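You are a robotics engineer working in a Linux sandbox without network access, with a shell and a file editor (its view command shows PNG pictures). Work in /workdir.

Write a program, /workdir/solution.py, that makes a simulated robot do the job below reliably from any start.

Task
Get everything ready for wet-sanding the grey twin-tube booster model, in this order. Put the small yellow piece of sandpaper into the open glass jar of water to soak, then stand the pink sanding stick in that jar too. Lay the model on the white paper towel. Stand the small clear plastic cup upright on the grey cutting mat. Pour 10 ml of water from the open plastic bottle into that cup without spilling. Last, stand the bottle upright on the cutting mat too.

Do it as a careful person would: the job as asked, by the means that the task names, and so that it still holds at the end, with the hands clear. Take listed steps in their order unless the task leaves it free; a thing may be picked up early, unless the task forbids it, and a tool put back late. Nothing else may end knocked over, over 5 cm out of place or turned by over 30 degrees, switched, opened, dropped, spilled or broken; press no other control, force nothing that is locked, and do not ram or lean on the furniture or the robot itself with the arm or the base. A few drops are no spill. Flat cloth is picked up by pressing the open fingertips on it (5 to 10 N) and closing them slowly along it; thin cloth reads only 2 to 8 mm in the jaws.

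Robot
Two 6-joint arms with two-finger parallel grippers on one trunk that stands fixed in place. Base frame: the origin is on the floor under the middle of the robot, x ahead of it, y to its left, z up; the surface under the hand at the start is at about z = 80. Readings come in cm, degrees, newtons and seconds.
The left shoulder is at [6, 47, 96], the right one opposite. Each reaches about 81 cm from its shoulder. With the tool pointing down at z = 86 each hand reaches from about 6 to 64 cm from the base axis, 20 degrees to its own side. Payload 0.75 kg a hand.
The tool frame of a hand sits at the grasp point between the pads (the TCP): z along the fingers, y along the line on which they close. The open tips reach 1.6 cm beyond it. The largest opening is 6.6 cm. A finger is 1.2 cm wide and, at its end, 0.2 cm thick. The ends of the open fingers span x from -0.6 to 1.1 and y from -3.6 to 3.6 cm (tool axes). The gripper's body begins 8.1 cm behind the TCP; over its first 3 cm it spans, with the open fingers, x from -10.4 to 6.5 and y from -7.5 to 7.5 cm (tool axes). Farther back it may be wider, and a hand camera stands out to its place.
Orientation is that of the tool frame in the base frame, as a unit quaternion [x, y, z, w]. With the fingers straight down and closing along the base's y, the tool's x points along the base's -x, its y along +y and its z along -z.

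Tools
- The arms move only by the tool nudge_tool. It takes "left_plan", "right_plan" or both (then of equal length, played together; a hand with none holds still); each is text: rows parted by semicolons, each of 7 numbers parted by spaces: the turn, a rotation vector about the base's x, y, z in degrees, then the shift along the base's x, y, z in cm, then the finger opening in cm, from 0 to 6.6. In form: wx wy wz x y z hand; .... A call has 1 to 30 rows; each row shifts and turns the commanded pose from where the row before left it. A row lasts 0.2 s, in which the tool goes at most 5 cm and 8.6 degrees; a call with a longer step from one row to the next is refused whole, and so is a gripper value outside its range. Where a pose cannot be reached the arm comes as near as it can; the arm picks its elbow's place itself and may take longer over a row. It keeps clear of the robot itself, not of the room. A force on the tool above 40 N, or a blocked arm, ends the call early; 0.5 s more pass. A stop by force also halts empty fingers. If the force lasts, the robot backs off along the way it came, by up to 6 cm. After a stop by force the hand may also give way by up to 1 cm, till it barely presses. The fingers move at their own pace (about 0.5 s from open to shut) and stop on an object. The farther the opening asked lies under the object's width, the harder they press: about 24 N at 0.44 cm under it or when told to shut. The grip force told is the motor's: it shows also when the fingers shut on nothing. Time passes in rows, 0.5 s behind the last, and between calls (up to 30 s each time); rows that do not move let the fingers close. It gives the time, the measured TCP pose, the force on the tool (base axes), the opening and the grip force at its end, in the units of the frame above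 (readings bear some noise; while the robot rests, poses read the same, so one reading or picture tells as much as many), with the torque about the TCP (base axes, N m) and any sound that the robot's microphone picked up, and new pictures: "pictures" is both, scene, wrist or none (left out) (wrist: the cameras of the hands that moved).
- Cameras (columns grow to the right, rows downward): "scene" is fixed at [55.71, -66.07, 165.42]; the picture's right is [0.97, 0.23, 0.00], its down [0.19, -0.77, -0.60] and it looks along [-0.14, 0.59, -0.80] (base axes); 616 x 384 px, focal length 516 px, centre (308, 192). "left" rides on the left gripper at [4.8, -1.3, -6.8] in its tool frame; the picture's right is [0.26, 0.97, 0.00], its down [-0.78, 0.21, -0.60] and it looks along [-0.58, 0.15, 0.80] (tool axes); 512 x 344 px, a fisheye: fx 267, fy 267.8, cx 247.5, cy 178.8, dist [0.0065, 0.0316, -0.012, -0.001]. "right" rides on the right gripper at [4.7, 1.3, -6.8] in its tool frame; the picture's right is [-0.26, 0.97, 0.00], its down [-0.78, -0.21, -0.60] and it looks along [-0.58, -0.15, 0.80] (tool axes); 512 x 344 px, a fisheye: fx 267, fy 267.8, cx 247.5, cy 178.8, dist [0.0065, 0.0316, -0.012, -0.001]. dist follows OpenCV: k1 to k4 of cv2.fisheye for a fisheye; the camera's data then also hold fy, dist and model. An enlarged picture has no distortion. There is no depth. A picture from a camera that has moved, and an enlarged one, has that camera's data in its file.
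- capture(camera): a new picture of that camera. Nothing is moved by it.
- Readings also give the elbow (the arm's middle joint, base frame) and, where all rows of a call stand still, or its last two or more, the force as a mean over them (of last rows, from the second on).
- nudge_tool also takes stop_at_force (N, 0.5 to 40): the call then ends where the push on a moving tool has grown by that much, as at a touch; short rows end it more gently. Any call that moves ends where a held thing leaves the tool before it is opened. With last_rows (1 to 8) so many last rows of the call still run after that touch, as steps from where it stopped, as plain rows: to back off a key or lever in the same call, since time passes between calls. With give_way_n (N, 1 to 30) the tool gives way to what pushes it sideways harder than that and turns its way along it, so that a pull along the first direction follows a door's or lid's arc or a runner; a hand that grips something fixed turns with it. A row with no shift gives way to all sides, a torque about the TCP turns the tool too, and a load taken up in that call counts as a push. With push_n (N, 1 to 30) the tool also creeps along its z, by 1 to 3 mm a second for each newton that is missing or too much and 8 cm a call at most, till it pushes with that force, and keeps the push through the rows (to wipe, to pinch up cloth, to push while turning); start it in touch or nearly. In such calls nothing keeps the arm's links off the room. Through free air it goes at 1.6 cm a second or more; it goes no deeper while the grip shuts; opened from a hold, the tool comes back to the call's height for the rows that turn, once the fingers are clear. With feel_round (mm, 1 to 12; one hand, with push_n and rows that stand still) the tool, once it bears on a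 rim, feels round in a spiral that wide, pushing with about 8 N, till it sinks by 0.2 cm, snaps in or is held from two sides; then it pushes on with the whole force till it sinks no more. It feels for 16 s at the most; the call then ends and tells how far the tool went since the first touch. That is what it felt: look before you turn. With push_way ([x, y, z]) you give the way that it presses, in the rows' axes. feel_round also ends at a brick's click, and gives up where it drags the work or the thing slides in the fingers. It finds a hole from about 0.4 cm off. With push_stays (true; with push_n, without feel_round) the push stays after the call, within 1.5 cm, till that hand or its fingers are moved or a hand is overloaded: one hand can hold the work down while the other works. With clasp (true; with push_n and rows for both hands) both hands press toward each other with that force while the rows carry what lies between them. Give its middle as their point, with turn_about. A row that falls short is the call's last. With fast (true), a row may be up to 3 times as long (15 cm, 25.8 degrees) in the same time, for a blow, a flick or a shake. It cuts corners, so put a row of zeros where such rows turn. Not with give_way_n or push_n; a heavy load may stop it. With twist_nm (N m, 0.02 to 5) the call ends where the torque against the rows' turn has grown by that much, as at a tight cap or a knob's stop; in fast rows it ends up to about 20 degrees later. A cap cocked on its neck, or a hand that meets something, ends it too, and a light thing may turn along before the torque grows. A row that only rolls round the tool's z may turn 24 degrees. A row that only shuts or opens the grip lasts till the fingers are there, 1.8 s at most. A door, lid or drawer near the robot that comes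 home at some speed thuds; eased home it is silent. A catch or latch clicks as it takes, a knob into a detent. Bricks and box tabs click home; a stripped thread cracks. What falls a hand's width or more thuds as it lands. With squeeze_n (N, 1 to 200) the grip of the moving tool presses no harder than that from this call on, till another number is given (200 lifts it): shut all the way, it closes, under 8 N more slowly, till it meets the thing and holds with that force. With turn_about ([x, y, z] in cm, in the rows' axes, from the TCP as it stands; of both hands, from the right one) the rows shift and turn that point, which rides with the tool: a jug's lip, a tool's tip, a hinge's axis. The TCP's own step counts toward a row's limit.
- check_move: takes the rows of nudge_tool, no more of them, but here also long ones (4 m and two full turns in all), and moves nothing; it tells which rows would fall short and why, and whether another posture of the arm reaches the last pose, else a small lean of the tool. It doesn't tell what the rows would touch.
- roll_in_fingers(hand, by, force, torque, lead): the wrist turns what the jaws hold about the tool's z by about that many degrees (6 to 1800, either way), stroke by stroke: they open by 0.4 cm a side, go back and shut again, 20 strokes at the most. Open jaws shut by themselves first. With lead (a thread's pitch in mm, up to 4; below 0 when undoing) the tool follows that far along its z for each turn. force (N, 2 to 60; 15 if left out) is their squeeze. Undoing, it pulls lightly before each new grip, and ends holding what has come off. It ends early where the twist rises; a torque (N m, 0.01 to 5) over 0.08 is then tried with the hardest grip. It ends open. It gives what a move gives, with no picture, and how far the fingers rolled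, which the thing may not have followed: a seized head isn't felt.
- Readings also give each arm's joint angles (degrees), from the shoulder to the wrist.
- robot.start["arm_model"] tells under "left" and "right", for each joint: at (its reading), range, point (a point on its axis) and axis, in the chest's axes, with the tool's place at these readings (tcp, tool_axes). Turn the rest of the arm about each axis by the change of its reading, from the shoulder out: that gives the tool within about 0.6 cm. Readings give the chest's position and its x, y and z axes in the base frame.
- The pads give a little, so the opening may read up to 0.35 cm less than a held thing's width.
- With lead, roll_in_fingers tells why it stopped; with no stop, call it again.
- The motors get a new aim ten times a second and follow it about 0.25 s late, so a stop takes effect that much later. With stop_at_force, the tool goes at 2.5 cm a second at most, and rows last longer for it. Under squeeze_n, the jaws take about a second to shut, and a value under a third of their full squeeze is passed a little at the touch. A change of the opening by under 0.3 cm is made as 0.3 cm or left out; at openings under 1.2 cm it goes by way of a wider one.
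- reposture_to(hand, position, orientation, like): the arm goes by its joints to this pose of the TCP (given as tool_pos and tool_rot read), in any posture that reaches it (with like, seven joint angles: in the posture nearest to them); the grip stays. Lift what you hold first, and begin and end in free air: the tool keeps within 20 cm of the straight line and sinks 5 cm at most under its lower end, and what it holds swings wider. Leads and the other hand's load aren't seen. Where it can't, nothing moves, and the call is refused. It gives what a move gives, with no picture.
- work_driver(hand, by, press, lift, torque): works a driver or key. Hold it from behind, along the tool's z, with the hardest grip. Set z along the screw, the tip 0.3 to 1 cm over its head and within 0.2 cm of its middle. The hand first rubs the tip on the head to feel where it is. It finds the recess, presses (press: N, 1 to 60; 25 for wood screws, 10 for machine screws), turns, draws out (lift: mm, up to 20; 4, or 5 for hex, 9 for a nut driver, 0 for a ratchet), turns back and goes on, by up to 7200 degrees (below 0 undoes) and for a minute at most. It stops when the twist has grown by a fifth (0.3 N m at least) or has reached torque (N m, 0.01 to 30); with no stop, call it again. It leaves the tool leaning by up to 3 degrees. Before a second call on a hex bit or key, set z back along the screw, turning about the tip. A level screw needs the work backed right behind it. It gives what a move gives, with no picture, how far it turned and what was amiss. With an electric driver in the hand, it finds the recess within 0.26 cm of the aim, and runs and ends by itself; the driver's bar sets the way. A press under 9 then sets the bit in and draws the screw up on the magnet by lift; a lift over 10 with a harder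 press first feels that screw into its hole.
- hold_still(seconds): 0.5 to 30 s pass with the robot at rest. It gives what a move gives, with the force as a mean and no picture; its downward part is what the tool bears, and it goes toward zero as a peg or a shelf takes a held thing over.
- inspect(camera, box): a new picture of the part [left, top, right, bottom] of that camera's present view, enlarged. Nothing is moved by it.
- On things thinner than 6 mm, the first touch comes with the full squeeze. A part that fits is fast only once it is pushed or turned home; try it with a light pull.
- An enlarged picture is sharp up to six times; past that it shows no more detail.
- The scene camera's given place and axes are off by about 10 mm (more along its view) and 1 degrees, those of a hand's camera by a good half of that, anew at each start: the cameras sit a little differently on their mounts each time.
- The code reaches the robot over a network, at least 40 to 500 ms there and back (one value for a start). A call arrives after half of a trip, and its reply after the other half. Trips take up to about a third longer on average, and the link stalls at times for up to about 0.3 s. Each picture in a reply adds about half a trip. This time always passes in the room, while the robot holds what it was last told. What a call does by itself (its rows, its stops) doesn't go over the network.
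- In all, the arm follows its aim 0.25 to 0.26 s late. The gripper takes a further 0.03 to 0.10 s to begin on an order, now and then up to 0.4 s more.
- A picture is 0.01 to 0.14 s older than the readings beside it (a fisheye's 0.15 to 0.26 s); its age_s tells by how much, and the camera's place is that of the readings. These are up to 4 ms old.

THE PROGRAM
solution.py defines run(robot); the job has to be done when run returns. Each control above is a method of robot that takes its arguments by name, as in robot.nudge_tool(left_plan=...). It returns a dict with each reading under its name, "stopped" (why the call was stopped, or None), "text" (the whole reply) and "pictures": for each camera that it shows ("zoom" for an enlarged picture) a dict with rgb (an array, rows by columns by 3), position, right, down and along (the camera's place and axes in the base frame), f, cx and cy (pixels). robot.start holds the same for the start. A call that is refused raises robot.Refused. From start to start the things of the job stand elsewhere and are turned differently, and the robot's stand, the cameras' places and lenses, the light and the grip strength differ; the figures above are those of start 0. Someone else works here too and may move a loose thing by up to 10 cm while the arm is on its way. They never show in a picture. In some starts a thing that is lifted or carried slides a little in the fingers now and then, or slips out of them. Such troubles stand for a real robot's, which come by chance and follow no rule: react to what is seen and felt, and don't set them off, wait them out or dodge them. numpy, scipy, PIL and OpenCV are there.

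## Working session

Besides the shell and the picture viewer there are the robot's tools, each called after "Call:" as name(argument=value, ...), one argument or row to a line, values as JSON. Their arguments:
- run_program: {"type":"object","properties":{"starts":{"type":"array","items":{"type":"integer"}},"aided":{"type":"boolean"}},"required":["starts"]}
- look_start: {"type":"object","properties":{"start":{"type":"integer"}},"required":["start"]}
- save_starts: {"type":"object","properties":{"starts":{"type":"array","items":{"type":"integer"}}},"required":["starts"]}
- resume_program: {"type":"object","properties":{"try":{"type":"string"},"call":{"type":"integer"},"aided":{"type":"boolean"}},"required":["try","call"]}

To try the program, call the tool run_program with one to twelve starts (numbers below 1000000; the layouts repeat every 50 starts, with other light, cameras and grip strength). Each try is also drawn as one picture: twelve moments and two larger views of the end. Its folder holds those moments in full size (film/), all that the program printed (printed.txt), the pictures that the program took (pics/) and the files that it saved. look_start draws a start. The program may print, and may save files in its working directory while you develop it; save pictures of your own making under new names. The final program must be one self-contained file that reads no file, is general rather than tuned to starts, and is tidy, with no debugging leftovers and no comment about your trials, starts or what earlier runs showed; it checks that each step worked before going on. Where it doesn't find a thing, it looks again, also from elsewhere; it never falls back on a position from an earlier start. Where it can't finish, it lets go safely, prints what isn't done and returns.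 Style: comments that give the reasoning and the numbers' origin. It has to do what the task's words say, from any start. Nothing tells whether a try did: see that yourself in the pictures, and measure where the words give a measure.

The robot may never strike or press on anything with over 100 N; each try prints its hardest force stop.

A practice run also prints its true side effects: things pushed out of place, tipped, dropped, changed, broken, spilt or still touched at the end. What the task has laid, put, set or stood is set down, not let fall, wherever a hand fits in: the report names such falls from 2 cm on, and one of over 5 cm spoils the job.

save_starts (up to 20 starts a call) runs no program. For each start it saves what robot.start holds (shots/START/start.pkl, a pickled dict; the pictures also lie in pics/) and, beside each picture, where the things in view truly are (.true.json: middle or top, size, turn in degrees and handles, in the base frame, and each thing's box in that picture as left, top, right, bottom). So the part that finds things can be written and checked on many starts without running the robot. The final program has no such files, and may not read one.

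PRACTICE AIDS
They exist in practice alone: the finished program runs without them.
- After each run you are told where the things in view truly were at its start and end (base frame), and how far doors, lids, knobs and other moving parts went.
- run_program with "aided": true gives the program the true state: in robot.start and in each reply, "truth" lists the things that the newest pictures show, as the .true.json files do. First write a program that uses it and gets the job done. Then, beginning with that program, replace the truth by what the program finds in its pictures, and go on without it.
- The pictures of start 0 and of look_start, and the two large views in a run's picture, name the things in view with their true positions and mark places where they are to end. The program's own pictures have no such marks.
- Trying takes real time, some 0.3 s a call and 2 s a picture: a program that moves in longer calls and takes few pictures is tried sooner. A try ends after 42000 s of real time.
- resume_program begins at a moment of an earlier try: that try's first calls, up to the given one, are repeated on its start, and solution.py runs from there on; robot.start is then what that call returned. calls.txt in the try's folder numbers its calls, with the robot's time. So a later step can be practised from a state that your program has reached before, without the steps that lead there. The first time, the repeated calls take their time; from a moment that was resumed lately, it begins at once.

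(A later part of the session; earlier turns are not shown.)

```bash
cd /workdir; cat src/g_plan.py; cat src/h_look.py
```

```text
# ---------------------------------------------------------------- planning

LOOK_BACK = 10.0  # from this far before a grasp the hand camera sees the thing clear of the fingers
LIP_ABOVE = 2.0   # over the cup's rim in pouring; the ring hangs 0.4 cm lower, and a dip takes off 0.9 more


def tips_at(point, axes):
    """Tool poses whose lowest fingertip corner (the tips span x from 0 to 0.8) is at the point."""
    corner = np.zeros(axes.shape[:-1]) + [0, 0, TIP]
    corner[..., 0] = np.clip(0.4 - 4 * axes[..., 2, 0], 0, 0.8)
    return Pose(point - (axes @ corner[..., None])[..., 0], axes)


@dataclass
class Grasps:
    """Ways to take a thing: tool poses in its frame, each with a cost, and how the fingers are set."""
    poses: Pose
    cost: np.ndarray
    opening: float
    width: tuple      # what the fingers may read when they hold it
    squeeze: float


def lengthwise_grasps(offsets, height, least_lean):
    """Across a long thing, that far behind its middle, the fingers leaning toward the other end."""
    end, offset, lean, roll = combinations((0, 180), offsets, range(least_lean, 41, 5), (0, 180))
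    poses = tips_at(-offset[:, None] * heading(end) + height * UP, leaning(end, lean, roll))
    return poses, (40 - lean) / 60 + (max(offsets) - offset) / 8


def paper_grasps():
    # Pinched across its curl it folds lengthwise. Taken by one end, at a lean, it can enter the jar
    # end first: flat, its 5.8 cm diagonal would not pass the 5 cm mouth.
    return Grasps(*lengthwise_grasps([1.4], 0.0, 5), 2.6, (0.06, 0.9), 24)


def stick_grasps():
    # Taken near one end at a lean, so that the hand is above the jar and not level when it stands upright.
    return Grasps(*lengthwise_grasps([2.8, 4.6], 0.12, 0), 3.6, (1.4, 2.15), 12)


def model_grasps():
    # Both tubes are wider than the hand, so one finger goes into the 1.4 cm gap between them;
    # with the tips 0.8 cm below the tubes' axes it is 0.6 cm thick there.
    # If it lies far off, the hand takes it nearer one end or comes a little from the side.
    side, end, lean, roll, offset, aside = combinations((-1, 1), (0, 180), range(0, 51, 10), (0, 180), (0, 3), (0, 15))
    axes = spin(0, -side * aside) @ leaning(end, lean, roll)
    grip = np.outer(side, Y) * TUBE_OFFSET + UP * TUBE_HEIGHT - offset[:, None] * heading(end)
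    return Grasps(Pose(grip - axes @ [0.4, 0, TIP - 0.8], axes), lean / 150 + offset / 5 + aside / 20,
                  3.85, (2.5, 3.4), 15)


def cup_grasps():
    # By the rim, so that it hangs level; it weighs 0.2 N with its water and is thin.
    toward, lean, roll = combinations(range(0, 360, 15), range(0, 61, 10), (0, 180))
    axes = leaning(toward, lean, roll)
    return Grasps(Pose(UP * (CUP.height - 0.3) - axes @ [0.35, 0, 0.1], axes), lean / 150, 6.4, (3.3, 4.9), 4)


def bottle_grasps():
    # From the side, low on the label and so near the water's weight, with the camera under the hand.
    toward, lean, height = combinations(range(0, 360, 10), (65, 72, 78, 84), (7.0, 8.2))
    axes = leaning(toward, lean)
    return Grasps(Pose(np.outer(height, UP) - axes @ [0.35, 0, -0.3], axes), (90 - lean) / 150 + (height - 7) / 12,
                  WIDE_OPEN, (4.9, 6.45), 18)


def same_wrist(q, other):
    """Whether the hand can go from one posture to the other with only a turn about the vertical."""
    return (np.abs(q - other)[..., [3, 5]] < 150).all(-1)


def pouring(cup, toward, twist, tilt):
    """The bottle's pose when tilted toward an azimuth, its lip as low over the cup as its foot allows."""
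    angle, tilted = np.radians(tilt), spin(2, toward) @ spin(1, tilt)
    foot = BOTTLE.height * np.cos(angle) + (BOTTLE.size[0] / 2 - LIP[0]) * np.sin(angle)
    height = np.maximum(foot + np.interp(tilt, (0, 20, 50, 70), (4.3, 2.5, 2.5, 1.7)), CUP.height + LIP_ABOVE)
    back = np.interp(tilt, (0, 40), (7.0, 0.7))  # the stream leaves the lip forward
    lip = cup.pose.p + np.multiply.outer(height, UP) - np.asarray(back)[..., None] * heading(toward)
    return Pose(lip - tilted @ LIP, tilted @ spin(2, twist))


class Planner:
    """Chooses grasps and goals. A hold is the tool's pose in the frame of the thing that it holds.

    Each goal comes with its worth: about 1 with room and reach to spare, below IMPOSSIBLE if there is none.
    """

    def __init__(self, bench):
        self.bench, self.things = bench, bench.things
        self.paper_spots = np.zeros((0, 3))  # where the paper lies in the jar, from the jar's foot
        self.paper_sunk = True
        self.vacant = []                     # places on the bare bench from which things were taken

    def pick_comfort(self, arm, thing, grasps):
        return self.bench.comfort(arm, [((thing.pose @ grasps.poses).backed(back), grasps.opening, None,
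                                         [thing.name, BENCH]) for back in (0, 3, 6, LOOK_BACK)])

    def choose(self, thing, grasps, goal):
        """Worth, arm and hold that are best both for picking up and for goal(arm, hold, posture) afterwards."""
        options = []
        for arm in self.bench.arms:
            comfort = self.pick_comfort(arm, thing, grasps)
            options += [(comfort[k] - grasps.cost[k], k, arm) for k in np.flatnonzero(comfort > 0)]
        best = (IMPOSSIBLE, None, None)
        for rank, (worth, k, arm) in enumerate(sorted(options, key=lambda option: -option[0])):
            if worth <= best[0] or (rank > 40 and best[1]):
                break
            hold = grasps.poses[k]
            worth = min(worth, goal(arm, hold, arm.solve(thing.pose @ hold))[1] - grasps.cost[k])
            if worth > best[0]:
                best = (worth, arm, hold)
        return best

    def place_comfort(self, arm, kind, hold, goals, opening, wrist, handled=()):
        """Comfort of setting a thing down at goals, brought level from a posture, and of drawing the hand back."""
        poses, handled = goals @ hold, [kind.name, BENCH, *handled]
        load = kind.at(hold.inverse()).points
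        return same_wrist(arm.solve(poses), wrist) * self.bench.comfort(arm, [
            (poses, opening, load, handled), (poses.shifted(4 * UP), opening, load, handled),
            (poses.backed(6), opening, None, handled)])

    def paper_goal(self, arm, hold, _):
        """The paper's pose when its free end hangs steeply into the jar, the fingers in the middle of the mouth."""
        toward, lean, roll = combinations(range(0, 360, 15), range(0, 31, 5), (0, 180))
        # This deep the fingers, once opened, keep 0.5 cm from the rim. If they strike it, water splashes out.
        poses = (Pose(self.things[JAR.name].pose.p + JAR.height * UP, leaning(toward, lean, roll))
                 @ flat_pose(-0.3, 0, np.interp(lean, (0, 30), (2.0, 1.0)) - TIP))
        comfort = self.bench.comfort(arm, [(poses.shifted(up * UP), 2.5, None, [JAR.name, PAPER.name])
                                           for up in (0, 4, 9)])
        goals = poses @ hold.inverse()
        # The fingers leant toward the free end when they took it.
        slope = np.degrees(np.arcsin(-goals.R[:, 2, 0] * np.sign(hold.R[0, 2])))
        k, worth = best_option(comfort * (slope > 15), np.maximum(55 - slope, 0) / 40 + lean / 150)
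        return goals[k], worth

    def stick_goal(self, arm, hold, _):
        """The stick's pose leaning in the jar, a little steeper than it comes to rest there (33 degrees)."""
        jar, lower = self.things[JAR.name], -np.sign(hold.p[0])
        toward, lean = combinations(range(0, 360, 10), (-24, 24))
        axes = spin(2, toward) @ spin(1, 90 + lean) @ spin(2, 90 - 90 * lower)
        aside = heading(toward) * np.sign(lean)[:, None]
        foot = jar.pose.p - 1.5 * aside + (JAR_FLOOR + 0.2) * UP
        goals = Pose(foot - axes @ [lower * STICK.size[0] / 2, 0, STICK.height / 2], axes)
        poses = goals @ hold
        comfort = self.bench.comfort(arm, [(stage, 3.6, None, [STICK.name]) for stage in (
            poses, poses.backed(6), poses.shifted(1.5 * aside + 11 * UP))])
        # Its top should stay out of the way of the hands that come for the other things.
        # Its foot is better off beside the paper than on it, unless that has yet to be pushed under.
        top = jar.pose.p + 5.5 * aside
        crowding = sum(np.maximum(1 - norm((top - self.things[kind.name].pose.p)[:, :2]) / 18, 0)
                       for kind in (CUP, BOTTLE, MODEL))
        on_paper = (norm((self.paper_spots + 1.5 * aside[:, None])[..., :2]) < 1).sum(1) / 80
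        on_paper = on_paper if self.paper_sunk else 1 - on_paper
        k, worth = best_option(comfort, crowding / 2 + on_paper / 2 + (1 + poses.R[:, 2, 2]) / 4)
        return goals[k], worth

    def model_goal(self, arm, hold, wrist):
        end, askew = combinations((0, 180), (-10, 0, 10))
        goals = self.things[TOWEL.name].pose @ flat_pose(0, 0, 0.1, end + askew)
        k, worth = best_option(self.place_comfort(arm, MODEL, hold, goals, 3.9, wrist, [TOWEL.name]),
                               np.abs(askew) / 50)
        return goals[k], worth

    def mat_spots(self):
        """Places for a vessel on the mat, and what each costs: well inside its edges is best."""
        inside = combinations(np.arange(3.3, 16, 1.6), np.arange(4.8, 24, 1.6)).T
        corner = np.sign((self.bench.left.shoulder - self.bench.mat.p) @ self.bench.mat.R)[:2]
        spots = self.bench.mat.place(np.c_[(MAT_HALF - inside) * corner, np.zeros(len(inside))])
        return spots, 0.25 * (inside < (4, 6)).sum(1)

    def vessel_goal(self, kind, spots, costs, arm, hold, wrist):
        """The best of these spots, and the vessel's turn there."""
        spot, aside = combinations(range(len(spots)), range(-60, 61, 10))
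        spots, costs = spots[spot.astype(int)], costs[spot.astype(int)]
        goals = Pose(spots, spin(2, azimuth(spots - arm.shoulder) + aside - azimuth(hold.R[:, 2])))
        k, worth = best_option(self.place_comfort(arm, kind, hold, goals, WIDE_OPEN, wrist), costs)
        return goals[k], worth

    def cup_goal(self):
        """The goal function for the cup. Both arms must reach it there, one to pour and one to watch."""
        spots, costs = self.mat_spots()
        strains = []
        for arm in self.bench.arms:
            # Beyond 66 cm from the shoulder the ways to tilt the bottle run out, beyond 74 cm the views from above.
            far, other_far = (norm((spots - one.shoulder)[:, :2]) for one in (arm, self.bench.other(arm)))
            ways = (self.pick_comfort(arm, self.things[BOTTLE.name], bottle_grasps()) > 0.5).sum()
            strains.append((np.maximum(far - 66, 0) + np.maximum(other_far - 74, 0)) / 4 + far / 100
                           + 0.8 * max(1 - ways / 40, 0))
        costs = costs + np.min(strains, 0)
        best = np.argsort(costs)[:24]
        return partial(self.vessel_goal, CUP, spots[best], costs[best] - costs.min())

    def bottle_goal(self, arm, hold, wrist):
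        spots, costs = self.mat_spots()
        gap = self.things[CUP.name].distance(spots)
        best = np.argsort(np.where(gap > 4.8, norm(spots - arm.shoulder) + gap, np.inf))[:12]
        return self.vessel_goal(BOTTLE, spots[best], costs[best], arm, hold, wrist)

    def relay_goal(self, thing, grasps, goal):
        """The goal function for a vessel that no hand can take to its goal at once: of the places that other
        things have left free, the best one to go on from.
        """
        costs = []
        for spot in self.vacant:
            self.things[thing.name] = thing.at(flat_pose(*spot))
            costs.append(1 - self.choose(self.things[thing.name], grasps, goal)[0])
        self.things[thing.name] = thing
        return partial(self.vessel_goal, thing, np.array(self.vacant), np.array(costs))

    def pour_goal(self, arm, hold, wrist):
        """The way to tilt the bottle, and its twist about its own axis."""
        # Tilted mostly sideways the bottle lies on a finger and cannot swing between the pads,
        # and the hand's roll alone can dose the water.
        toward, aside = combinations(range(0, 360, 10), (-90, -75, -60, -45, 45, 60, 75, 90))
        twist, load, stages = aside - azimuth(hold.R[:, 2]), BOTTLE.at(hold.inverse()).points, []
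        for tilt in (0, 20, 40, 60, 75, 85, 96):
            poses = pouring(self.things[CUP.name], toward, twist, tilt) @ hold
            stages += [(poses, WIDE_OPEN, None, [BOTTLE.name]),
                       (poses, WIDE_OPEN, load, [BOTTLE.name, CUP.name, BENCH])]
        comfort = self.bench.comfort(arm, stages) * same_wrist(arm.solve(stages[0][0]), wrist)
        # The other hand sees best into the cup if the bottle is tilted toward it.
        away = np.abs(wrap(toward - azimuth(self.bench.other(arm).shoulder - self.things[CUP.name].pose.p))) / 180
        k, worth = best_option(np.minimum(comfort, 1 - 0.65 * away), (90 - np.abs(aside)) / 150)
        return (toward[k], twist[k]), worth

    def pour_and_stand(self, arm, hold, wrist):
        goal, worth = self.bottle_goal(arm, hold, wrist)
        if worth > IMPOSSIBLE:
            worth = min(worth + 0.3, self.pour_goal(arm, hold, wrist)[1])
        return goal, worth if worth > -0.15 else IMPOSSIBLE - 1  # keep a little spare, as the bottle may slide


# ---------------------------------------------------------------- looking

WORK_AREA = ((21, 76), (-56, 34))  # x and y of the bench within the hands' reach
TILES = list(itertools.product((34, 58), (-40, -17, 6, 24)))  # middles of overlapping close-ups that cover it
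# Where the hands look down for what the scene camera does not show. The second sweep fills the first one's gaps.
SWEEPS = ([(44, 10), (38, -34), (36, -10), (58, -12)], [(30, 18), (56, 14), (28, 2), (28, -22), (48, -22), (56, -40)])
UNSEEN = Thing("things not yet seen", (200, 200, BOTTLE.height), pose=flat_pose(0, 0, TABLE))
DISPLACED = 12.0  # someone may move a thing by 10 cm


def around(thing, reach):
    return [(middle - reach, middle + reach) for middle in thing.pose.p[:2]]


class Lookout:
    """Keeps bench.things in line with what the cameras show."""

    def __init__(self, bench):
        self.bench, self.things = bench, bench.things

    def floor(self, x, y):
        local = (np.stack(np.broadcast_arrays(x, y, MAT_TOP), -1) - self.bench.mat.p) @ self.bench.mat.R
        return np.where((np.abs(local[..., :2]) < MAT_HALF).all(-1), MAT_TOP, TABLE)

    def place(self, x, y, yaw):
        return flat_pose(x, y, self.floor(x, y), yaw)

    def views(self, point, radius):
        """Close-ups from where the cameras are. A hand camera's aim is good to 0.6 degrees, so only near ones count."""
        return self.bench.close_ups(point, radius,
                                    [SCENE] + [arm for arm in self.bench.arms if norm(arm.pose.p - point) < 35])

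    def from_above(self, point, radius, slant=10):
        """A close-up by the nearest free hand's camera, which is brought over a point for it; none if it cannot be."""
        arm = min(self.bench.arms, key=lambda arm: (arm.held is not None, norm(point - arm.shoulder)))
        if not self.bench.other(arm).held:
            self.bench.park(self.bench.other(arm))
        wanted = point + np.vstack([circle(share * radius, 0, 8) for share in (0, 0.35, 0.7)])
        posture = self.bench.viewpoint(arm, wanted, slant)
        if posture is None or self.bench.route(arm, arm.q, posture, HIGH - 3) is None:
            return []
        arm.opening = WIDE_OPEN
        self.bench.travel(arm, posture)
        arm.rest()
        return self.bench.close_ups(point, radius, [arm])

    def search(self, kind, views, area, ruled_out=()):
        """The thing where these views show it best in an area (x and y ranges), and the evidence for it."""
        gap = 0.7 if kind.size[0] > 20 else 0.5
        yaws = np.arange(-90, 90, 2 * gap * kind.turning) if kind.turning else np.zeros(1)
        yaws += azimuth(kind.pose.R[:, 0]) if kind.pose else 0  # its two ends look alike, so keep them as they were
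        tried = combinations(*(np.arange(low, high, 2 * gap if kind.turning else gap) for low, high in area), yaws).T
        for point in ruled_out:
            tried = tried[norm(tried[:, :2] - point[:2]) > 3]
        # The water in one vessel must not be taken for another's.
        vessels = [thing for name, thing in self.things.items() if thing.profile and name != kind.name]
        views = [(view if kind.name == BOTTLE.name else without_blue(view)).without(vessels) for view in views]
        best, sure = fit_outline(views, kind.outline, self.place, tried, (1, 1, kind.turning), (gap, 0.25, 0.12), 5)
        return kind.at(self.place(*best)), sure

    def refine(self, thing, views, gaps=(0.25, 0.12)):
        """The same within a centimetre of where it is taken to be."""
        start = (*thing.pose.p[:2], azimuth(thing.pose.R[:, 0]))
        best, sure = fit_outline(views, thing.outline, self.place, start, (1, 1, thing.turning), gaps)
        return thing.at(self.place(*best)), sure

    def track(self, kind, views, trim=True):
        """Follow a thing that was moved, or else trim its place; whether these views show it is returned."""
        thing = self.things[kind.name]
        views = [view for view in views if thing.sight(view)[2] < -0.3]  # a grazing look does not tell the distance
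        stayed, for_stayed = self.refine(thing, views)
        moved, for_moved = self.search(thing, views, around(thing, DISPLACED))
        note("track", name=kind.name, views=views, thing=thing, stayed=(stayed, for_stayed), moved=(moved, for_moved))
        if for_moved > 1.2 * max(thing.sure, for_stayed):
            print(f"the {kind.name} is {norm(moved.pose.p - thing.pose.p):.1f} cm from where it was taken to be")
            self.things[kind.name] = moved
            return True
        if for_stayed > 0.85 * thing.sure:
            self.things[kind.name] = stayed if trim else thing
            return True
        # Half hidden or in glare it shows less, but still more than any other place does.
        return for_stayed > max(0.55 * thing.sure, 0.9 * for_moved)

    def glance(self, point, kind=None, arm=None):
        """Look round a point from where the cameras are, for the tall things and for this one.

        The camera of the arm that is to handle it moves with the fingers, so it has the last word, except on
        the distance along its line of sight.
        """
        views = self.views(point, 17)
        for tall in (BOTTLE, JAR):
            if tall.name in self.things and tall is not kind:
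                self.track(tall, views, trim=False)
        seen = kind is not None and self.track(kind, views)
        if kind and arm:
            thing = self.things[kind.name]
            own = self.bench.close_ups(thing.middle, norm(thing.size) / 2 + 1.5, [arm])
            close, for_close = self.refine(thing, own, (0.25, 0.12, 0.07))
            note("own", name=kind.name, views=own, thing=thing, stayed=(close, for_close))
            if for_close > 0.85 * thing.sure:
                sight = thing.sight(own[0])
                self.things[kind.name] = close.at(close.pose.shifted(
                    (thing.pose.p - close.pose.p) @ sight * at_height(sight, 0)))
                return True
        return seen

    def discover(self, kind, views, area):
        """Whether these views show a thing. The likeliest places get a closer look, unless one is beyond doubt."""
        ruled_out = []
        for _ in range(3):
            found, sure = self.search(kind, views, area, ruled_out)
            note("survey", name=kind.name, views=views, moved=(found, sure))
            if sure < 0.6 * kind.sure:
                break
            if sure < 1.3 * kind.sure:
                closer = self.from_above(found.middle, norm(kind.size) / 2 + 3)
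                found, sure = self.search(found, views + closer, around(found, 5))
                note("closer", name=kind.name, views=closer, moved=(found, sure))
            if sure > 1.2 * kind.sure:
                self.things[kind.name] = found
                return True
            ruled_out.append(found.pose.p)
        return False

    def survey(self, kinds):
        """Find things anywhere in reach. Meanwhile the hands stay above the tallest."""
        self.bench.park_both()
        self.things[UNSEEN.name] = UNSEEN
        views = self.bench.close_ups(at_height(np.mean(WORK_AREA, 1), TABLE), 45, [SCENE])
        for tile in TILES:
            views += self.bench.close_ups(at_height(tile, TABLE + 3), 18, [SCENE])
        try:
            for sweep in ([], *SWEEPS):
                for spot in sweep:
                    views += self.from_above(at_height(spot, TABLE + 3), 17)
                kinds = [kind for kind in kinds if not self.discover(kind, views, WORK_AREA)]
                if not kinds:
                    return
        finally:
            del self.things[UNSEEN.name]
        raise Trouble("not to be seen: " + ", ".join(kind.name for kind in kinds))

    def find(self, kind):
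        """Look for a thing from above where it was last, from the side, and failing that everywhere."""
        thing, views = self.things[kind.name], []
        for slant in (10, 35):
            views += self.from_above(thing.middle, 17, slant) + self.bench.close_ups(thing.middle, 17, [SCENE])
            if self.track(kind, views):
                return
        self.survey([thing])

    def confirm(self, kind):
        self.bench.park_both()
        if not self.glance(self.things[kind.name].middle, kind):
            self.find(kind)

    def gauge(self, arm):
        """See how the held thing sits now: it may slide along its length and swing between the pads.

        The bottle's ring does not tell a swing about the pads from a slip along the fingers. A swing about its
        foot lies halfway between the two.
        """
        held, tool = arm.held, arm.pose
        length, pivot = held.pose.R[:, np.argmax(held.size)], held.pose.p * bool(held.profile)

        def shifted(slide, swing):
            return Pose(pivot, spin(1, swing)) @ held.pose.shifted(np.multiply.outer(slide, length) - pivot)

        views = self.views((tool @ held.pose).place(held.outline[0].points).mean(0), 9 if held.profile else 13)
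        before = evidence(views, held.outline, tool @ shifted(np.zeros(1), np.zeros(1)), 0.12)[0]
        tried = combinations(np.arange(-4, 4.1, 0.5), np.arange(-28, 29, 2)).T
        best, sure = fit_outline(views, held.outline, lambda *numbers: tool @ shifted(*numbers), tried, (1, 5),
                                 (0.4, 0.25, 0.12), 2)
        note("gauge", name=held.name, views=views, thing=held.at(tool @ held.pose), best=best, before=before,
             moved=(held.at(tool @ shifted(*best)), sure))
        if sure > max(held.sure, 1.15 * before):
            arm.held = held.at(shifted(*best))

    def paper_in_jar(self):
        """Where the paper shows in the jar, from the jar's foot (None if it does not), and whether it has sunk."""
        for slant in (0, 20):
            for view in self.from_above(self.things[JAR.name].middle, 7, slant):
                self.track(JAR, [view] + self.bench.close_ups(self.things[JAR.name].middle, 17, [SCENE]))
                jar = self.things[JAR.name]
                spots, sunk = paper_in_water(view, jar)
                note("paper", views=[view], thing=jar, spots=spots, sunk=sunk)
                if len(spots) > 50:  # two square centimetres: about what it shows when it stands on edge
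                    return spots - jar.pose.p, sunk
        return None, False

    def stick_in_jar(self):
        """The stick as it leans in the jar, its foot at the wall; None if it is not seen so."""
        def place(toward, lean):
            axes = spin(2, toward) @ spin(1, 90 + lean)
            foot = self.things[JAR.name].pose.p - 2.1 * heading(toward) + (JAR_FLOOR + 0.2) * UP
            return Pose(foot - axes @ [STICK.size[0] / 2, 0, STICK.height / 2], axes)

        for slant in (None, 15, 40):
            middle = self.things[JAR.name].pose.p + 7 * UP
            views = self.views(middle, 11) if slant is None else self.from_above(middle, 11, slant)
            tried = combinations(range(0, 360, 6), range(20, 41, 4)).T
            best, sure = fit_outline(views, STICK.outline, place, tried, (9, 5), (0.4, 0.25), 2)
            note("stick", views=views, moved=(STICK.at(place(*best)), sure), best=best)
            if sure > 0.4:
                return STICK.at(place(*best))
        return None
```

```bash
cd /workdir; cat src/j_job.py
```

```text
# ---------------------------------------------------------------- the job

NEAR = 5.5  # from this far before a grasp the fingertips are still clear of even the bottle
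LIFT = 4.0  # things are carried low, in case they slip


class Job:
    def __init__(self, robot):
        self.bench = Bench(robot)
        self.things = self.bench.things
        self.lookout, self.planner = Lookout(self.bench), Planner(self.bench)
        self.pour = Pour(self.lookout, self.planner)
        self.grasps = self.origin = None  # of the thing that was last picked up
        self.cup_spot = np.zeros(3)       # where the cup was stood, in reach of both arms

    def changed(self, planned):
        """Whether anything has turned out to be elsewhere than a plan took it to be."""
        return any(self.things[name].strayed(thing) > 1.5 for name, thing in planned.items())

    # -- picking up

    def approach(self, arm, kind, hold, trusting):
        """Bring the hand near its grasp in stages, looking again at each. False if a new plan is needed."""
        planned = dict(self.things)
        for back, height in ((LOOK_BACK, HIGH - 3), (LOOK_BACK, 0), (NEAR, 0)):
            pose = self.bench.raised(arm, (self.things[kind.name].pose @ hold).backed(back), height)
            if back == NEAR:
                arm.line(pose, 0.6)
            else:
                self.bench.travel(arm, pose, height)
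            arm.rest()
            seen = self.lookout.glance(self.things[kind.name].middle, kind, arm)
            lost = not (seen or trusting or height)
            if lost or self.changed(planned):
                arm.line(arm.pose.backed(LOOK_BACK - back), 0.6)
                if lost:
                    self.lookout.find(kind)
                return False
        return True

    def close_on(self, arm, thing, hold):
        pose = thing.pose @ hold
        arm.line(pose.backed(2.5), 0.4)
        arm.settle(pose.backed(2.5))
        arm.line(pose, 0.3, free=False)
        note("at", name=thing.name, miss=arm.pose.p - pose.p, thing=thing)
        if norm(arm.pose.p - pose.p) > 0.9:
            arm.line(pose.backed(NEAR), 0.4, free=False)
            raise Trouble(f"the fingers were held up on their way round the {thing.name}")
        if thing.name != PAPER.name:
            arm.grip(0, 6, squeeze_n=self.grasps.squeeze)
            return
        # Flat stuff comes up if the fingertips press on it while they close slowly.
        for opening in (2.6, 2.3, 2.0, 1.6, 1.2, 0):
            try:
                arm.grip(opening, 2, push_n=5, push_way=[0, 0, -1])
            except Trouble:
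                pass  # as the paper folds the grip slackens, which the robot takes for a loss; the width will tell

    def holds(self, arm):
        return self.grasps.width[0] < arm.width < self.grasps.width[1]

    def take(self, kind, grasps, goal, relay=True):
        """Pick a thing up so that it can be brought to goal(arm, hold, posture); the arm is returned."""
        trusting = False
        for _ in range(2 * TRIES):
            thing = self.things[kind.name]
            _, arm, hold = self.planner.choose(thing, grasps, goal)
            if arm is None and relay and kind.profile:
                aside, relay = self.planner.relay_goal(thing, grasps, goal), False
                self.set_down(self.take(kind, grasps, aside, False), aside)
                continue
            if arm is None:
                raise Trouble(f"no hand can get at the {kind.name}")
            self.bench.park(self.bench.other(arm))
            arm.opening = grasps.opening
            if self.approach(arm, kind, hold, trusting):
                break
            trusting = self.things[kind.name].strayed(thing) < 1.5
        else:
            raise Trouble(f"the {kind.name} does not stay where it is seen")
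        self.grasps, self.origin = grasps, self.things[kind.name]
        self.close_on(arm, self.origin, hold)
        if kind is PAPER:  # it slides along with the pressing fingertips, and its sides hang below them
            arm.held = FOLDED_PAPER.at(hold.inverse() @ flat_pose(0, 0, -0.45))
        else:
            arm.held = self.origin.at(arm.pose.inverse() @ self.origin.pose)
        del self.things[kind.name]
        note("width", name=kind.name, width=arm.width, side=arm.side)
        if self.holds(arm):
            arm.line((self.origin.pose @ hold).shifted(LIFT * UP), 0.4, free=kind is not PAPER)
            if kind is PAPER:
                arm.reposture(arm.q)  # the pressing has shifted the commanded pose by an unknown amount
        self.check_hold(arm)
        return arm

    def check_hold(self, arm):
        arm.rest()
        note("width", name=arm.held.name, width=arm.width, side=arm.side)
        if not self.holds(arm):
            raise Trouble(f"the {arm.held.name} is not in the fingers, which read {arm.width:.2f} cm")
        note("held", name=arm.held.name, thing=arm.load, tool=arm.pose)
        if arm.held.name in (STICK.name, BOTTLE.name):
            self.lookout.gauge(arm)

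    # -- putting down

    def carry(self, arm, goal, before, target=None):
        """Bring the held thing to before(its pose at the goal), till a look there changes nothing.

        Its pose at the goal is returned. That goes with the target, if there is one.
        """
        trusting = target is not JAR  # the hand often hides the towel, and a miss there does no harm
        for _ in range(TRIES):
            planned, held = dict(self.things), arm.held
            pose, worth = goal(arm, arm.hold, arm.q)
            if worth < IMPOSSIBLE:
                raise Trouble(f"the {held.name} cannot be brought to its place as it is held")
            self.bench.travel(arm, before(pose) @ arm.hold, lowest=0, upright=target is not JAR, pace=0.7)
            self.check_hold(arm)
            seen = self.lookout.glance(self.things[target.name].middle if target else pose.p, target, arm)
            if not (seen or trusting):
                # Get out of the way, and let the other cameras look.
                self.bench.travel(arm, self.origin.pose.shifted(LIFT * UP) @ arm.hold, lowest=0, pace=0.7)
                self.lookout.find(target)
                self.bench.park(self.bench.other(arm))
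                trusting = not self.changed(planned)
            elif not self.changed(planned) and arm.held.strayed(held) < 1.5:
                return self.things[target.name].pose @ planned[target.name].pose.inverse() @ pose if target else pose
        raise Trouble(f"the place for the {arm.held.name} keeps changing")

    def let_go(self, arm, opening):
        thing, arm.held = arm.load, None
        arm.grip(opening, 4)
        self.things[thing.name] = thing
        arm.line(arm.pose.backed(7), 0.5, free=False)

    def set_down(self, arm, goal, target=None):
        pose = self.carry(arm, goal, lambda pose: pose.shifted(LIFT * UP), target)
        arm.line(pose.shifted(2 * UP) @ arm.hold, 0.4)
        arm.line(pose.shifted(-0.2 * UP) @ arm.hold, 0.2, free=False)
        name = arm.held.name
        note("down", name=name, miss=arm.load.pose.p - pose.p)
        self.let_go(arm, self.grasps.opening)
        self.things[name] = self.things[name].at(pose)

    def put_in_jar(self, arm, goal, opening):
        def over_mouth(pose):
            """From here a straight line to the pose takes the lower end through the middle of the mouth."""
            length, _, height = arm.held.size
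            end = pose.p + pose.R @ [-np.sign(pose.R[2, 0]) * length / 2, 0, height / 2]
            to_mouth = self.things[JAR.name].pose.p + JAR.height * UP - end
            return pose.shifted(to_mouth * (1 + 2.0 / to_mouth[2]))

        for _ in range(TRIES):
            pose = self.carry(arm, goal, over_mouth, JAR)
            arm.settle(over_mouth(pose) @ arm.hold, 0.15)
            note("over", name=arm.held.name, thing=arm.load, tool=arm.pose, jar=self.things[JAR.name], goal=pose)
            arm.line(pose @ arm.hold, 0.3, free=False)
            note("in", name=arm.held.name, miss=arm.pose.p - (pose @ arm.hold).p)
            if arm.pose.p[2] - (pose @ arm.hold).p[2] < 1.0:
                self.let_go(arm, opening)
                return
            arm.line(over_mouth(pose) @ arm.hold, 0.3, free=False)
        raise Trouble(f"the {arm.held.name} is held up on its way into the jar")

    def put_back(self, arm):
        """Set the held thing down where it was taken from, or failing that right where it is."""
        try:
            self.set_down(arm, lambda *_: (self.origin.pose, 1))
        except Trouble:
            if arm.held:
                load = arm.load
                drop = load.points[:, 2].min() - self.lookout.floor(*load.pose.p[:2])
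                arm.line(arm.pose.shifted(-drop * UP), 0.2, free=False)
                self.let_go(arm, self.grasps.opening)

    def recover(self):
        """Leave both hands empty and parked."""
        for arm in sorted(self.bench.arms, key=lambda arm: arm.held is not None):
            if arm.held:
                arm.rest()
                if self.holds(arm):
                    self.put_back(arm)
                else:
                    below = arm.load.pose.p
                    self.let_go(arm, self.grasps.opening)
                    self.things[self.origin.name] = self.origin.at(Pose(at_height(below, TABLE), self.origin.pose.R))
            self.bench.park(arm)

    # -- the steps, each followed by its check

    def soak_paper(self):
        arm = self.take(PAPER, paper_grasps(), self.planner.paper_goal)
        self.planner.vacant.append(self.origin.pose.p)
        self.put_in_jar(arm, self.planner.paper_goal, 1.2)

    def paper_soaks(self):
        spots, sunk = self.lookout.paper_in_jar()
        if spots is None:
            return False
        if not sunk:
            print("the sandpaper is in the jar, but not all of it is under water")
        self.planner.paper_spots, self.planner.paper_sunk = spots, sunk
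        del self.things[PAPER.name]
        return True

    def stand_stick(self):
        arm = self.take(STICK, stick_grasps(), self.planner.stick_goal)
        self.planner.vacant.append(self.origin.pose.p)
        self.put_in_jar(arm, self.planner.stick_goal, self.grasps.opening)

    def stick_stands(self):
        stick = self.lookout.stick_in_jar()
        if stick:
            self.things[STICK.name] = stick
        return stick is not None

    def lay_model(self):
        self.set_down(self.take(MODEL, model_grasps(), self.planner.model_goal), self.planner.model_goal, TOWEL)

    def model_lies(self):
        self.lookout.confirm(MODEL)
        self.lookout.glance(self.things[TOWEL.name].middle, TOWEL)
        on_towel = self.things[TOWEL.name].pose.inverse().place(self.things[MODEL.name].points)
        return (np.abs(on_towel[:, :2]) < np.array(TOWEL.size[:2]) / 2 + 0.5).all()

    def stand_cup(self):
        goal = self.planner.cup_goal()
        arm = self.take(CUP, cup_grasps(), goal)
        self.planner.vacant.append(self.origin.pose.p)
        self.set_down(arm, goal)
        self.cup_spot = self.things[CUP.name].pose.p

    def on_mat(self, kind):
        self.lookout.confirm(kind)
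        on_mat = self.bench.mat.inverse().place(self.things[kind.name].points)
        return (np.abs(on_mat[:, :2]) < MAT_HALF + 0.3).all()

    def pour_and_stand_bottle(self):
        pours = self.pour.lacking
        if pours and not (self.on_mat(CUP) and norm(self.things[CUP.name].pose.p - self.cup_spot) < 3):
            self.attempt(CUP, self.stand_cup, partial(self.on_mat, CUP))
        arm = self.take(BOTTLE, bottle_grasps(), self.planner.pour_and_stand if pours else self.planner.bottle_goal)
        if pours:
            self.fill_cup(arm)
        self.set_down(arm, self.planner.bottle_goal)

    def fill_cup(self, arm):
        for _ in range(TRIES):
            if arm.hold.p[2] > LABEL_TOP:
                raise Trouble("the bottle has slid too far down in the fingers")
            planned, held = dict(self.things), arm.held
            self.pour.take_places(arm)
            self.check_hold(arm)
            if not self.lookout.glance(self.things[CUP.name].middle, CUP, self.pour.watcher):
                raise Trouble("the cup is not to be seen where it was")
            if not self.changed(planned) and arm.held.strayed(held) < 1.5:
                break
        else:
            raise Trouble("the place for pouring keeps changing")
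        self.pour.run()
        self.bench.park(self.pour.watcher)

    def attempt(self, kind, step, done):
        """Do a step till its check holds, tidying up and looking for the thing anew after each mishap."""
        for _ in range(TRIES):
            try:
                step()
            except Trouble as trouble:
                print(f"trying again, as {trouble}")
                self.recover()
            if done():
                return
            self.lookout.find(kind)
        raise Trouble(f"{TRIES} tries with the {kind.name} failed")

    def steps(self):
        """For each step: the thing, how it is done, and its check."""
        return [(PAPER, self.soak_paper, self.paper_soaks),
                (STICK, self.stand_stick, self.stick_stands),
                (MODEL, self.lay_model, self.model_lies),
                (CUP, self.stand_cup, partial(self.on_mat, CUP)),
                (BOTTLE, self.pour_and_stand_bottle, lambda: self.on_mat(BOTTLE) and not self.pour.lacking)]

    def work(self, left):
        """Do the steps that are left, striking each off. What stands loose is checked once more at the end."""
        for step in self.steps()[-len(left):]:
            self.attempt(*step)
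            print("done:", left.pop(0))
        left.append("the last check")
        for kind, step, done in self.steps()[2:]:
            if not done():
                self.attempt(kind, step, done)
        left.clear()


def run(robot):
    left = ["sandpaper into the jar", "sanding stick into the jar", "model onto the towel", "cup onto the mat",
            "10 ml into the cup, bottle onto the mat"]
    job = None
    try:
        job = Job(robot)
        job.bench.calibrate()
        job.lookout.survey([BOTTLE, JAR, CUP, MODEL, STICK, PAPER, TOWEL])
        job.work(left)
    except (Trouble, robot.Refused) as trouble:
        print(f"giving up, as {trouble}\nnot done: " + "; ".join(left))
    try:
        if job:
            job.recover()
    except (Trouble, robot.Refused) as trouble:
        print(f"the hands could not be cleared, as {trouble}")
```

```bash
cd /workdir; ls runs/035_start129; sed -n '215,345p' runs/035_start129/calls.txt | cut -c1-150; grep -n "dip\|ring\|level" runs/035_start129/log.txt | cut -c1-220 | head -100
```

```text
calls.txt
film.png
log.txt
notes.pkl
printed.txt
solution.py
state_045.pkl
state_085.pkl
state_125.pkl
state_159.pkl
state_189.pkl
215 361.7 s inspect
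216 361.9 s inspect
217 362.3 s inspect
218 362.5 s inspect
219 363.2 s inspect
220 363.5 s inspect
221 369.1 s nudge_tool
222 374.6 s nudge_tool
223 374.7 s inspect
224 377.5 s nudge_tool
225 377.6 s inspect
226 378.8 s nudge_tool
227 378.9 s inspect
228 381.7 s nudge_tool
229 381.8 s inspect
230 383.0 s nudge_tool
231 383.1 s inspect
232 385.9 s nudge_tool
233 386.1 s inspect
234 387.2 s nudge_tool
235 387.4 s inspect
236 390.1 s nudge_tool
237 390.3 s inspect
238 391.2 s nudge_tool
239 391.4 s inspect
240 394.1 s nudge_tool
241 394.3 s inspect
242 395.2 s nudge_tool
243 395.4 s inspect
244 398.1 s nudge_tool
245 398.3 s inspect
246 399.2 s nudge_tool
247 399.4 s inspect
248 402.2 s nudge_tool
249 402.3 s inspect
250 403.3 s nudge_tool
251 403.4 s inspect
252 406.2 s nudge_tool
253 406.3 s inspect
254 406.6 s inspect
255 409.3 s nudge_tool
256 409.5 s inspect
257 410.6 s nudge_tool
258 410.8 s inspect
259 413.6 s nudge_tool
260 413.7 s inspect
261 413.9 s inspect
262 416.7 s nudge_tool
263 416.9 s inspect
264 418.0 s nudge_tool
265 418.2 s inspect
266 420.9 s nudge_tool
267 421.1 s inspect
268 421.3 s inspect
269 424.1 s nudge_tool
270 424.2 s inspect
271 425.4 s nudge_tool
272 425.6 s inspect
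273 428.3 s nudge_tool
274 428.4 s inspect
275 428.7 s inspect
276 431.4 s nudge_tool
277 431.6 s inspect
278 432.7 s nudge_tool
279 432.8 s inspect
280 435.6 s nudge_tool
281 435.7 s inspect
282 436.0 s inspect
283 438.7 s nudge_tool
284 438.9 s inspect
285 439.8 s nudge_tool
286 440.0 s inspect
287 442.7 s nudge_tool
288 442.9 s inspect
289 443.1 s inspect
290 445.9 s nudge_tool
291 446.0 s inspect
292 447.2 s nudge_tool
293 447.4 s inspect
294 450.1 s nudge_tool
295 450.3 s inspect
296 450.5 s inspect
297 453.3 s nudge_tool
298 453.4 s inspect
299 454.4 s nudge_tool
300 454.6 s inspect
301 457.3 s nudge_tool
302 457.5 s inspect
303 457.7 s inspect
304 460.5 s nudge_tool
305 460.6 s inspect
306 461.6 s nudge_tool
307 461.8 s inspect
308 464.5 s nudge_tool
309 464.7 s inspect
310 464.9 s inspect
311 467.7 s nudge_tool
312 467.8 s inspect
313 468.1 s inspect
314 470.9 s nudge_tool
315 471.0 s inspect
316 471.3 s inspect
317 474.0 s nudge_tool
318 474.2 s inspect
319 474.4 s inspect
320 477.2 s nudge_tool
321 477.3 s inspect
322 477.6 s inspect
323 480.3 s nudge_tool
324 480.5 s inspect
325 485.2 s nudge_tool
326 489.9 s nudge_tool
327 494.8 s nudge_tool
328 497.7 s nudge_tool
329 498.5 s nudge_tool
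330 498.7 s inspect
331 498.9 s inspect
332 499.2 s inspect
333 500.7 s nudge_tool
334 502.4 s nudge_tool
335 504.1 s nudge_tool
336 507.3 s nudge_tool
337 514.2 s nudge_tool
338 514.3 s inspect
339 514.8 s inspect
340 515.7 s inspect
341 516.4 s inspect
342 517.1 s inspect
366:    # level thing=[58.76 -6.62 80.2 ] level=1.33 content=10.25 clear=0.93 tilt=0.00
370:    # ring thing=[63.3   5.91 84.6 ] moved=[63.3   5.82 84.6 ]/0.87 best=[-0.   -0.09] miss=0.19 tilt=46.54
373:    # level thing=[58.76 -6.62 80.2 ] level=1.39 content=10.77 clear=0.92 tilt=46.50
374:    # dip peak=50.00 gain=0.52 poured=0.52
377:    # ring thing=[63.35  6.52 84.34] moved=[63.44  6.61 84.34]/0.88 best=[0.09 0.09] miss=0.22 tilt=48.75
380:    # level thing=[58.76 -6.62 80.2 ] level=1.33 content=10.23 clear=0.91 tilt=48.70
381:    # dip peak=52.20 gain=-0.54 poured=-0.02
384:    # ring thing=[63.62  6.62 84.92] moved=[63.31  6.4  84.92]/0.88 best=[-0.31 -0.22] miss=0.40 tilt=50.73
387:    # level thing=[58.76 -6.62 80.2 ] level=1.37 content=10.62 clear=0.92 tilt=50.90
388:    # dip peak=54.40 gain=0.39 poured=0.37
391:    # ring thing=[63.84  7.04 85.19] moved=[64.02  7.22 85.19]/0.87 best=[0.18 0.18] miss=0.23 tilt=53.59
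394:    # level thing=[58.76 -6.62 80.2 ] level=1.34 content=10.33 clear=0.92 tilt=53.10
395:    # dip peak=56.60 gain=-0.29 poured=0.08
398:    # ring thing=[63.84  7.28 85.08] moved=[63.93  7.37 85.08]/0.88 best=[0.09 0.09] miss=0.13 tilt=55.02
401:    # level thing=[58.76 -6.62 80.2 ] level=1.35 content=10.45 clear=0.92 tilt=55.30
402:    # dip peak=58.80 gain=0.12 poured=0.20
405:    # ring thing=[63.98  7.68 85.02] moved=[63.89  7.59 85.02]/0.87 best=[-0.09 -0.09] miss=0.04 tilt=57.49
408:    # level thing=[58.76 -6.62 80.2 ] level=1.36 content=10.53 clear=0.92 tilt=57.50
409:    # dip peak=61.00 gain=0.08 poured=0.28
412:    # ring thing=[64.13  7.91 85.14] moved=[64.13  7.91 85.14]/0.87 best=[-0. -0.] miss=0.05 tilt=59.77
415:    # level thing=[58.76 -6.62 80.2 ] level=1.34 content=10.35 clear=0.92 tilt=59.64
416:    # dip peak=63.14 gain=-0.18 poured=0.10
419:    # ring thing=[64.11  8.14 84.94] moved=[64.2   8.23 84.94]/0.86 best=[0.09 0.09] miss=0.14 tilt=61.81
422:    # level thing=[58.76 -6.62 80.2 ] level=1.34 content=10.36 clear=0.92 tilt=61.65
423:    # dip peak=65.15 gain=0.01 poured=0.11
425:    # ring thing=[64.2   8.2  85.01] moved=[64.2   8.11 85.01]/0.86 best=[-0.   -0.09] miss=0.10 tilt=62.20
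428:    # level thing=[58.76 -6.62 80.2 ] level=1.33 content=10.23 clear=0.91 tilt=61.65
429:    # dip peak=67.04 gain=-0.13 poured=-0.02
432:    # ring thing=[64.23  8.53 84.8 ] moved=[64.14  8.53 84.8 ]/0.86 best=[-0.09 -0.  ] miss=0.07 tilt=65.02
435:    # level thing=[58.76 -6.62 80.2 ] level=1.33 content=10.22 clear=0.91 tilt=65.32
436:    # dip peak=68.82 gain=-0.01 poured=-0.04
438:    # ring thing=[64.21  8.49 84.85] moved=[64.21  8.49 84.85]/0.86 best=[-0. -0.] miss=0.05 tilt=65.62
441:    # level thing=[58.76 -6.62 80.2 ] level=1.32 content=10.16 clear=0.91 tilt=65.32
442:    # dip peak=70.49 gain=-0.06 poured=-0.09
445:    # ring thing=[64.35  8.86 84.68] moved=[64.35  8.86 84.68]/0.84 best=[-0. -0.] miss=0.11 tilt=68.52
448:    # level thing=[58.76 -6.62 80.2 ] level=1.31 content=10.10 clear=0.91 tilt=68.56
449:    # dip peak=72.06 gain=-0.06 poured=-0.16
451:    # ring thing=[64.4   8.75 84.81] moved=[64.4   8.75 84.81]/0.84 best=[-0. -0.] miss=0.08 tilt=68.54
454:    # level thing=[58.76 -6.62 80.2 ] level=1.34 content=10.33 clear=0.91 tilt=68.56
455:    # dip peak=73.54 gain=0.24 poured=0.08
458:    # ring thing=[64.43  8.91 84.83] moved=[64.43  8.91 84.83]/0.83 best=[-0. -0.] miss=0.05 tilt=71.59
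461:    # level thing=[58.76 -6.62 80.2 ] level=1.34 content=10.37 clear=0.92 tilt=71.43
462:    # dip peak=74.93 gain=0.04 poured=0.12
464:    # ring thing=[64.47  8.83 84.95] moved=[64.56  8.83 84.95]/0.83 best=[ 0.09 -0.  ] miss=0.13 tilt=71.58
467:    # level thing=[58.76 -6.62 80.2 ] level=1.34 content=10.36 clear=0.91 tilt=71.43
468:    # dip peak=76.23 gain=-0.01 poured=0.10
471:    # ring thing=[64.47  9.15 84.74] moved=[64.38  9.24 84.74]/0.82 best=[-0.09  0.09] miss=0.18 tilt=73.75
474:    # level thing=[58.76 -6.62 80.2 ] level=1.34 content=10.38 clear=0.91 tilt=74.00
475:    # dip peak=77.50 gain=0.02 poured=0.12
477:    # ring thing=[64.2   9.33 84.5 ] moved=[64.29  9.24 84.5 ]/0.83 best=[ 0.09 -0.09] miss=0.22 tilt=74.85
480:    # level thing=[58.76 -6.62 80.2 ] level=1.35 content=10.42 clear=0.91 tilt=74.00
481:    # dip peak=78.74 gain=0.05 poured=0.17
484:    # ring thing=[64.51  9.38 84.8 ] moved=[64.42  9.38 84.8 ]/0.83 best=[-0.09 -0.  ] miss=0.15 tilt=76.52
487:    # level thing=[58.76 -6.62 80.2 ] level=1.35 content=10.39 clear=0.91 tilt=76.44
488:    # dip peak=79.94 gain=-0.04 poured=0.13
490:    # ring thing=[64.48  9.37 84.8 ] moved=[64.57  9.46 84.8 ]/0.83 best=[0.09 0.09] miss=0.22 tilt=76.86
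493:    # level thing=[58.76 -6.62 80.2 ] level=1.35 content=10.44 clear=0.91 tilt=76.44
494:    # dip peak=81.12 gain=0.05 poured=0.19
497:    # ring thing=[64.51  9.2  84.84] moved=[64.51  9.11 84.84]/0.81 best=[-0.   -0.09] miss=0.20 tilt=78.70
500:    # level thing=[58.76 -6.62 80.2 ] level=1.36 content=10.51 clear=0.91 tilt=78.77
501:    # dip peak=82.27 gain=0.07 poured=0.26
503:    # ring thing=[64.52  9.12 84.97] moved=[64.52  9.21 84.97]/0.82 best=[-0.    0.09] miss=0.15 tilt=79.45
506:    # level thing=[58.76 -6.62 80.2 ] level=1.34 content=10.35 clear=0.91 tilt=78.77
507:    # dip peak=83.38 gain=-0.17 poured=0.09
510:    # ring thing=[64.6   9.41 85.02] moved=[64.6   9.32 85.02]/0.82 best=[-0.   -0.09] miss=0.11 tilt=81.06
513:    # level thing=[58.76 -6.62 80.2 ] level=1.35 content=10.46 clear=0.92 tilt=80.98
514:    # dip peak=84.48 gain=0.12 poured=0.21
516:    # ring thing=[64.64  9.31 85.04] moved=[64.64  9.4  85.04]/0.82 best=[-0.    0.09] miss=0.11 tilt=81.00
519:    # level thing=[58.76 -6.62 80.2 ] level=1.36 content=10.56 clear=0.92 tilt=80.98
520:    # dip peak=85.54 gain=0.10 poured=0.31
523:    # ring thing=[64.56  9.29 85.44] moved=[64.56  9.29 85.44]/0.79 best=[-0. -0.] miss=0.11 tilt=82.75
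526:    # level thing=[58.76 -6.62 80.2 ] level=1.55 content=12.28 clear=0.91 tilt=83.08
527:    # dip peak=86.58 gain=1.73 poured=2.03
529:    # ring thing=[64.59  9.27 85.54] moved=[64.59  9.18 85.54]/0.80 best=[-0.   -0.09] miss=0.21 tilt=83.08
532:    # level thing=[58.76 -6.62 80.2 ] level=1.78 content=14.53 clear=0.92 tilt=83.08
533:    # dip peak=86.74 gain=2.25 poured=4.28
535:    # ring thing=[64.58  9.16 85.48] moved=[64.58  9.16 85.48]/0.78 best=[-0. -0.] miss=0.23 tilt=83.16
538:    # level thing=[58.76 -6.62 80.2 ] level=1.91 content=15.76 clear=0.92 tilt=83.08
539:    # dip peak=86.78 gain=1.23 poured=5.50
541:    # ring thing=[64.57  9.14 85.41] moved=[64.57  9.14 85.41]/0.79 best=[-0. -0.] miss=0.25 tilt=82.94
544:    # level thing=[58.76 -6.62 80.2 ] level=2.10 content=17.74 clear=0.90 tilt=83.08
545:    # dip peak=87.08 gain=1.99 poured=7.49
547:    # ring thing=[64.57  9.17 85.39] moved=[64.57  9.17 85.39]/0.77 best=[-0. -0.] miss=0.22 tilt=83.32
550:    # level thing=[58.76 -6.62 80.2 ] level=2.19 content=18.75 clear=0.91 tilt=83.08
551:    # dip peak=87.00 gain=1.01 poured=8.50
553:    # ring thing=[64.61  9.13 85.41] moved=[64.61  9.13 85.41]/0.77 best=[-0. -0.] miss=0.25 tilt=83.18
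556:    # level thing=[58.76 -6.62 80.2 ] level=2.27 content=19.62 clear=0.91 tilt=83.08
557:    # dip peak=87.00 gain=0.87 poured=9.37
```

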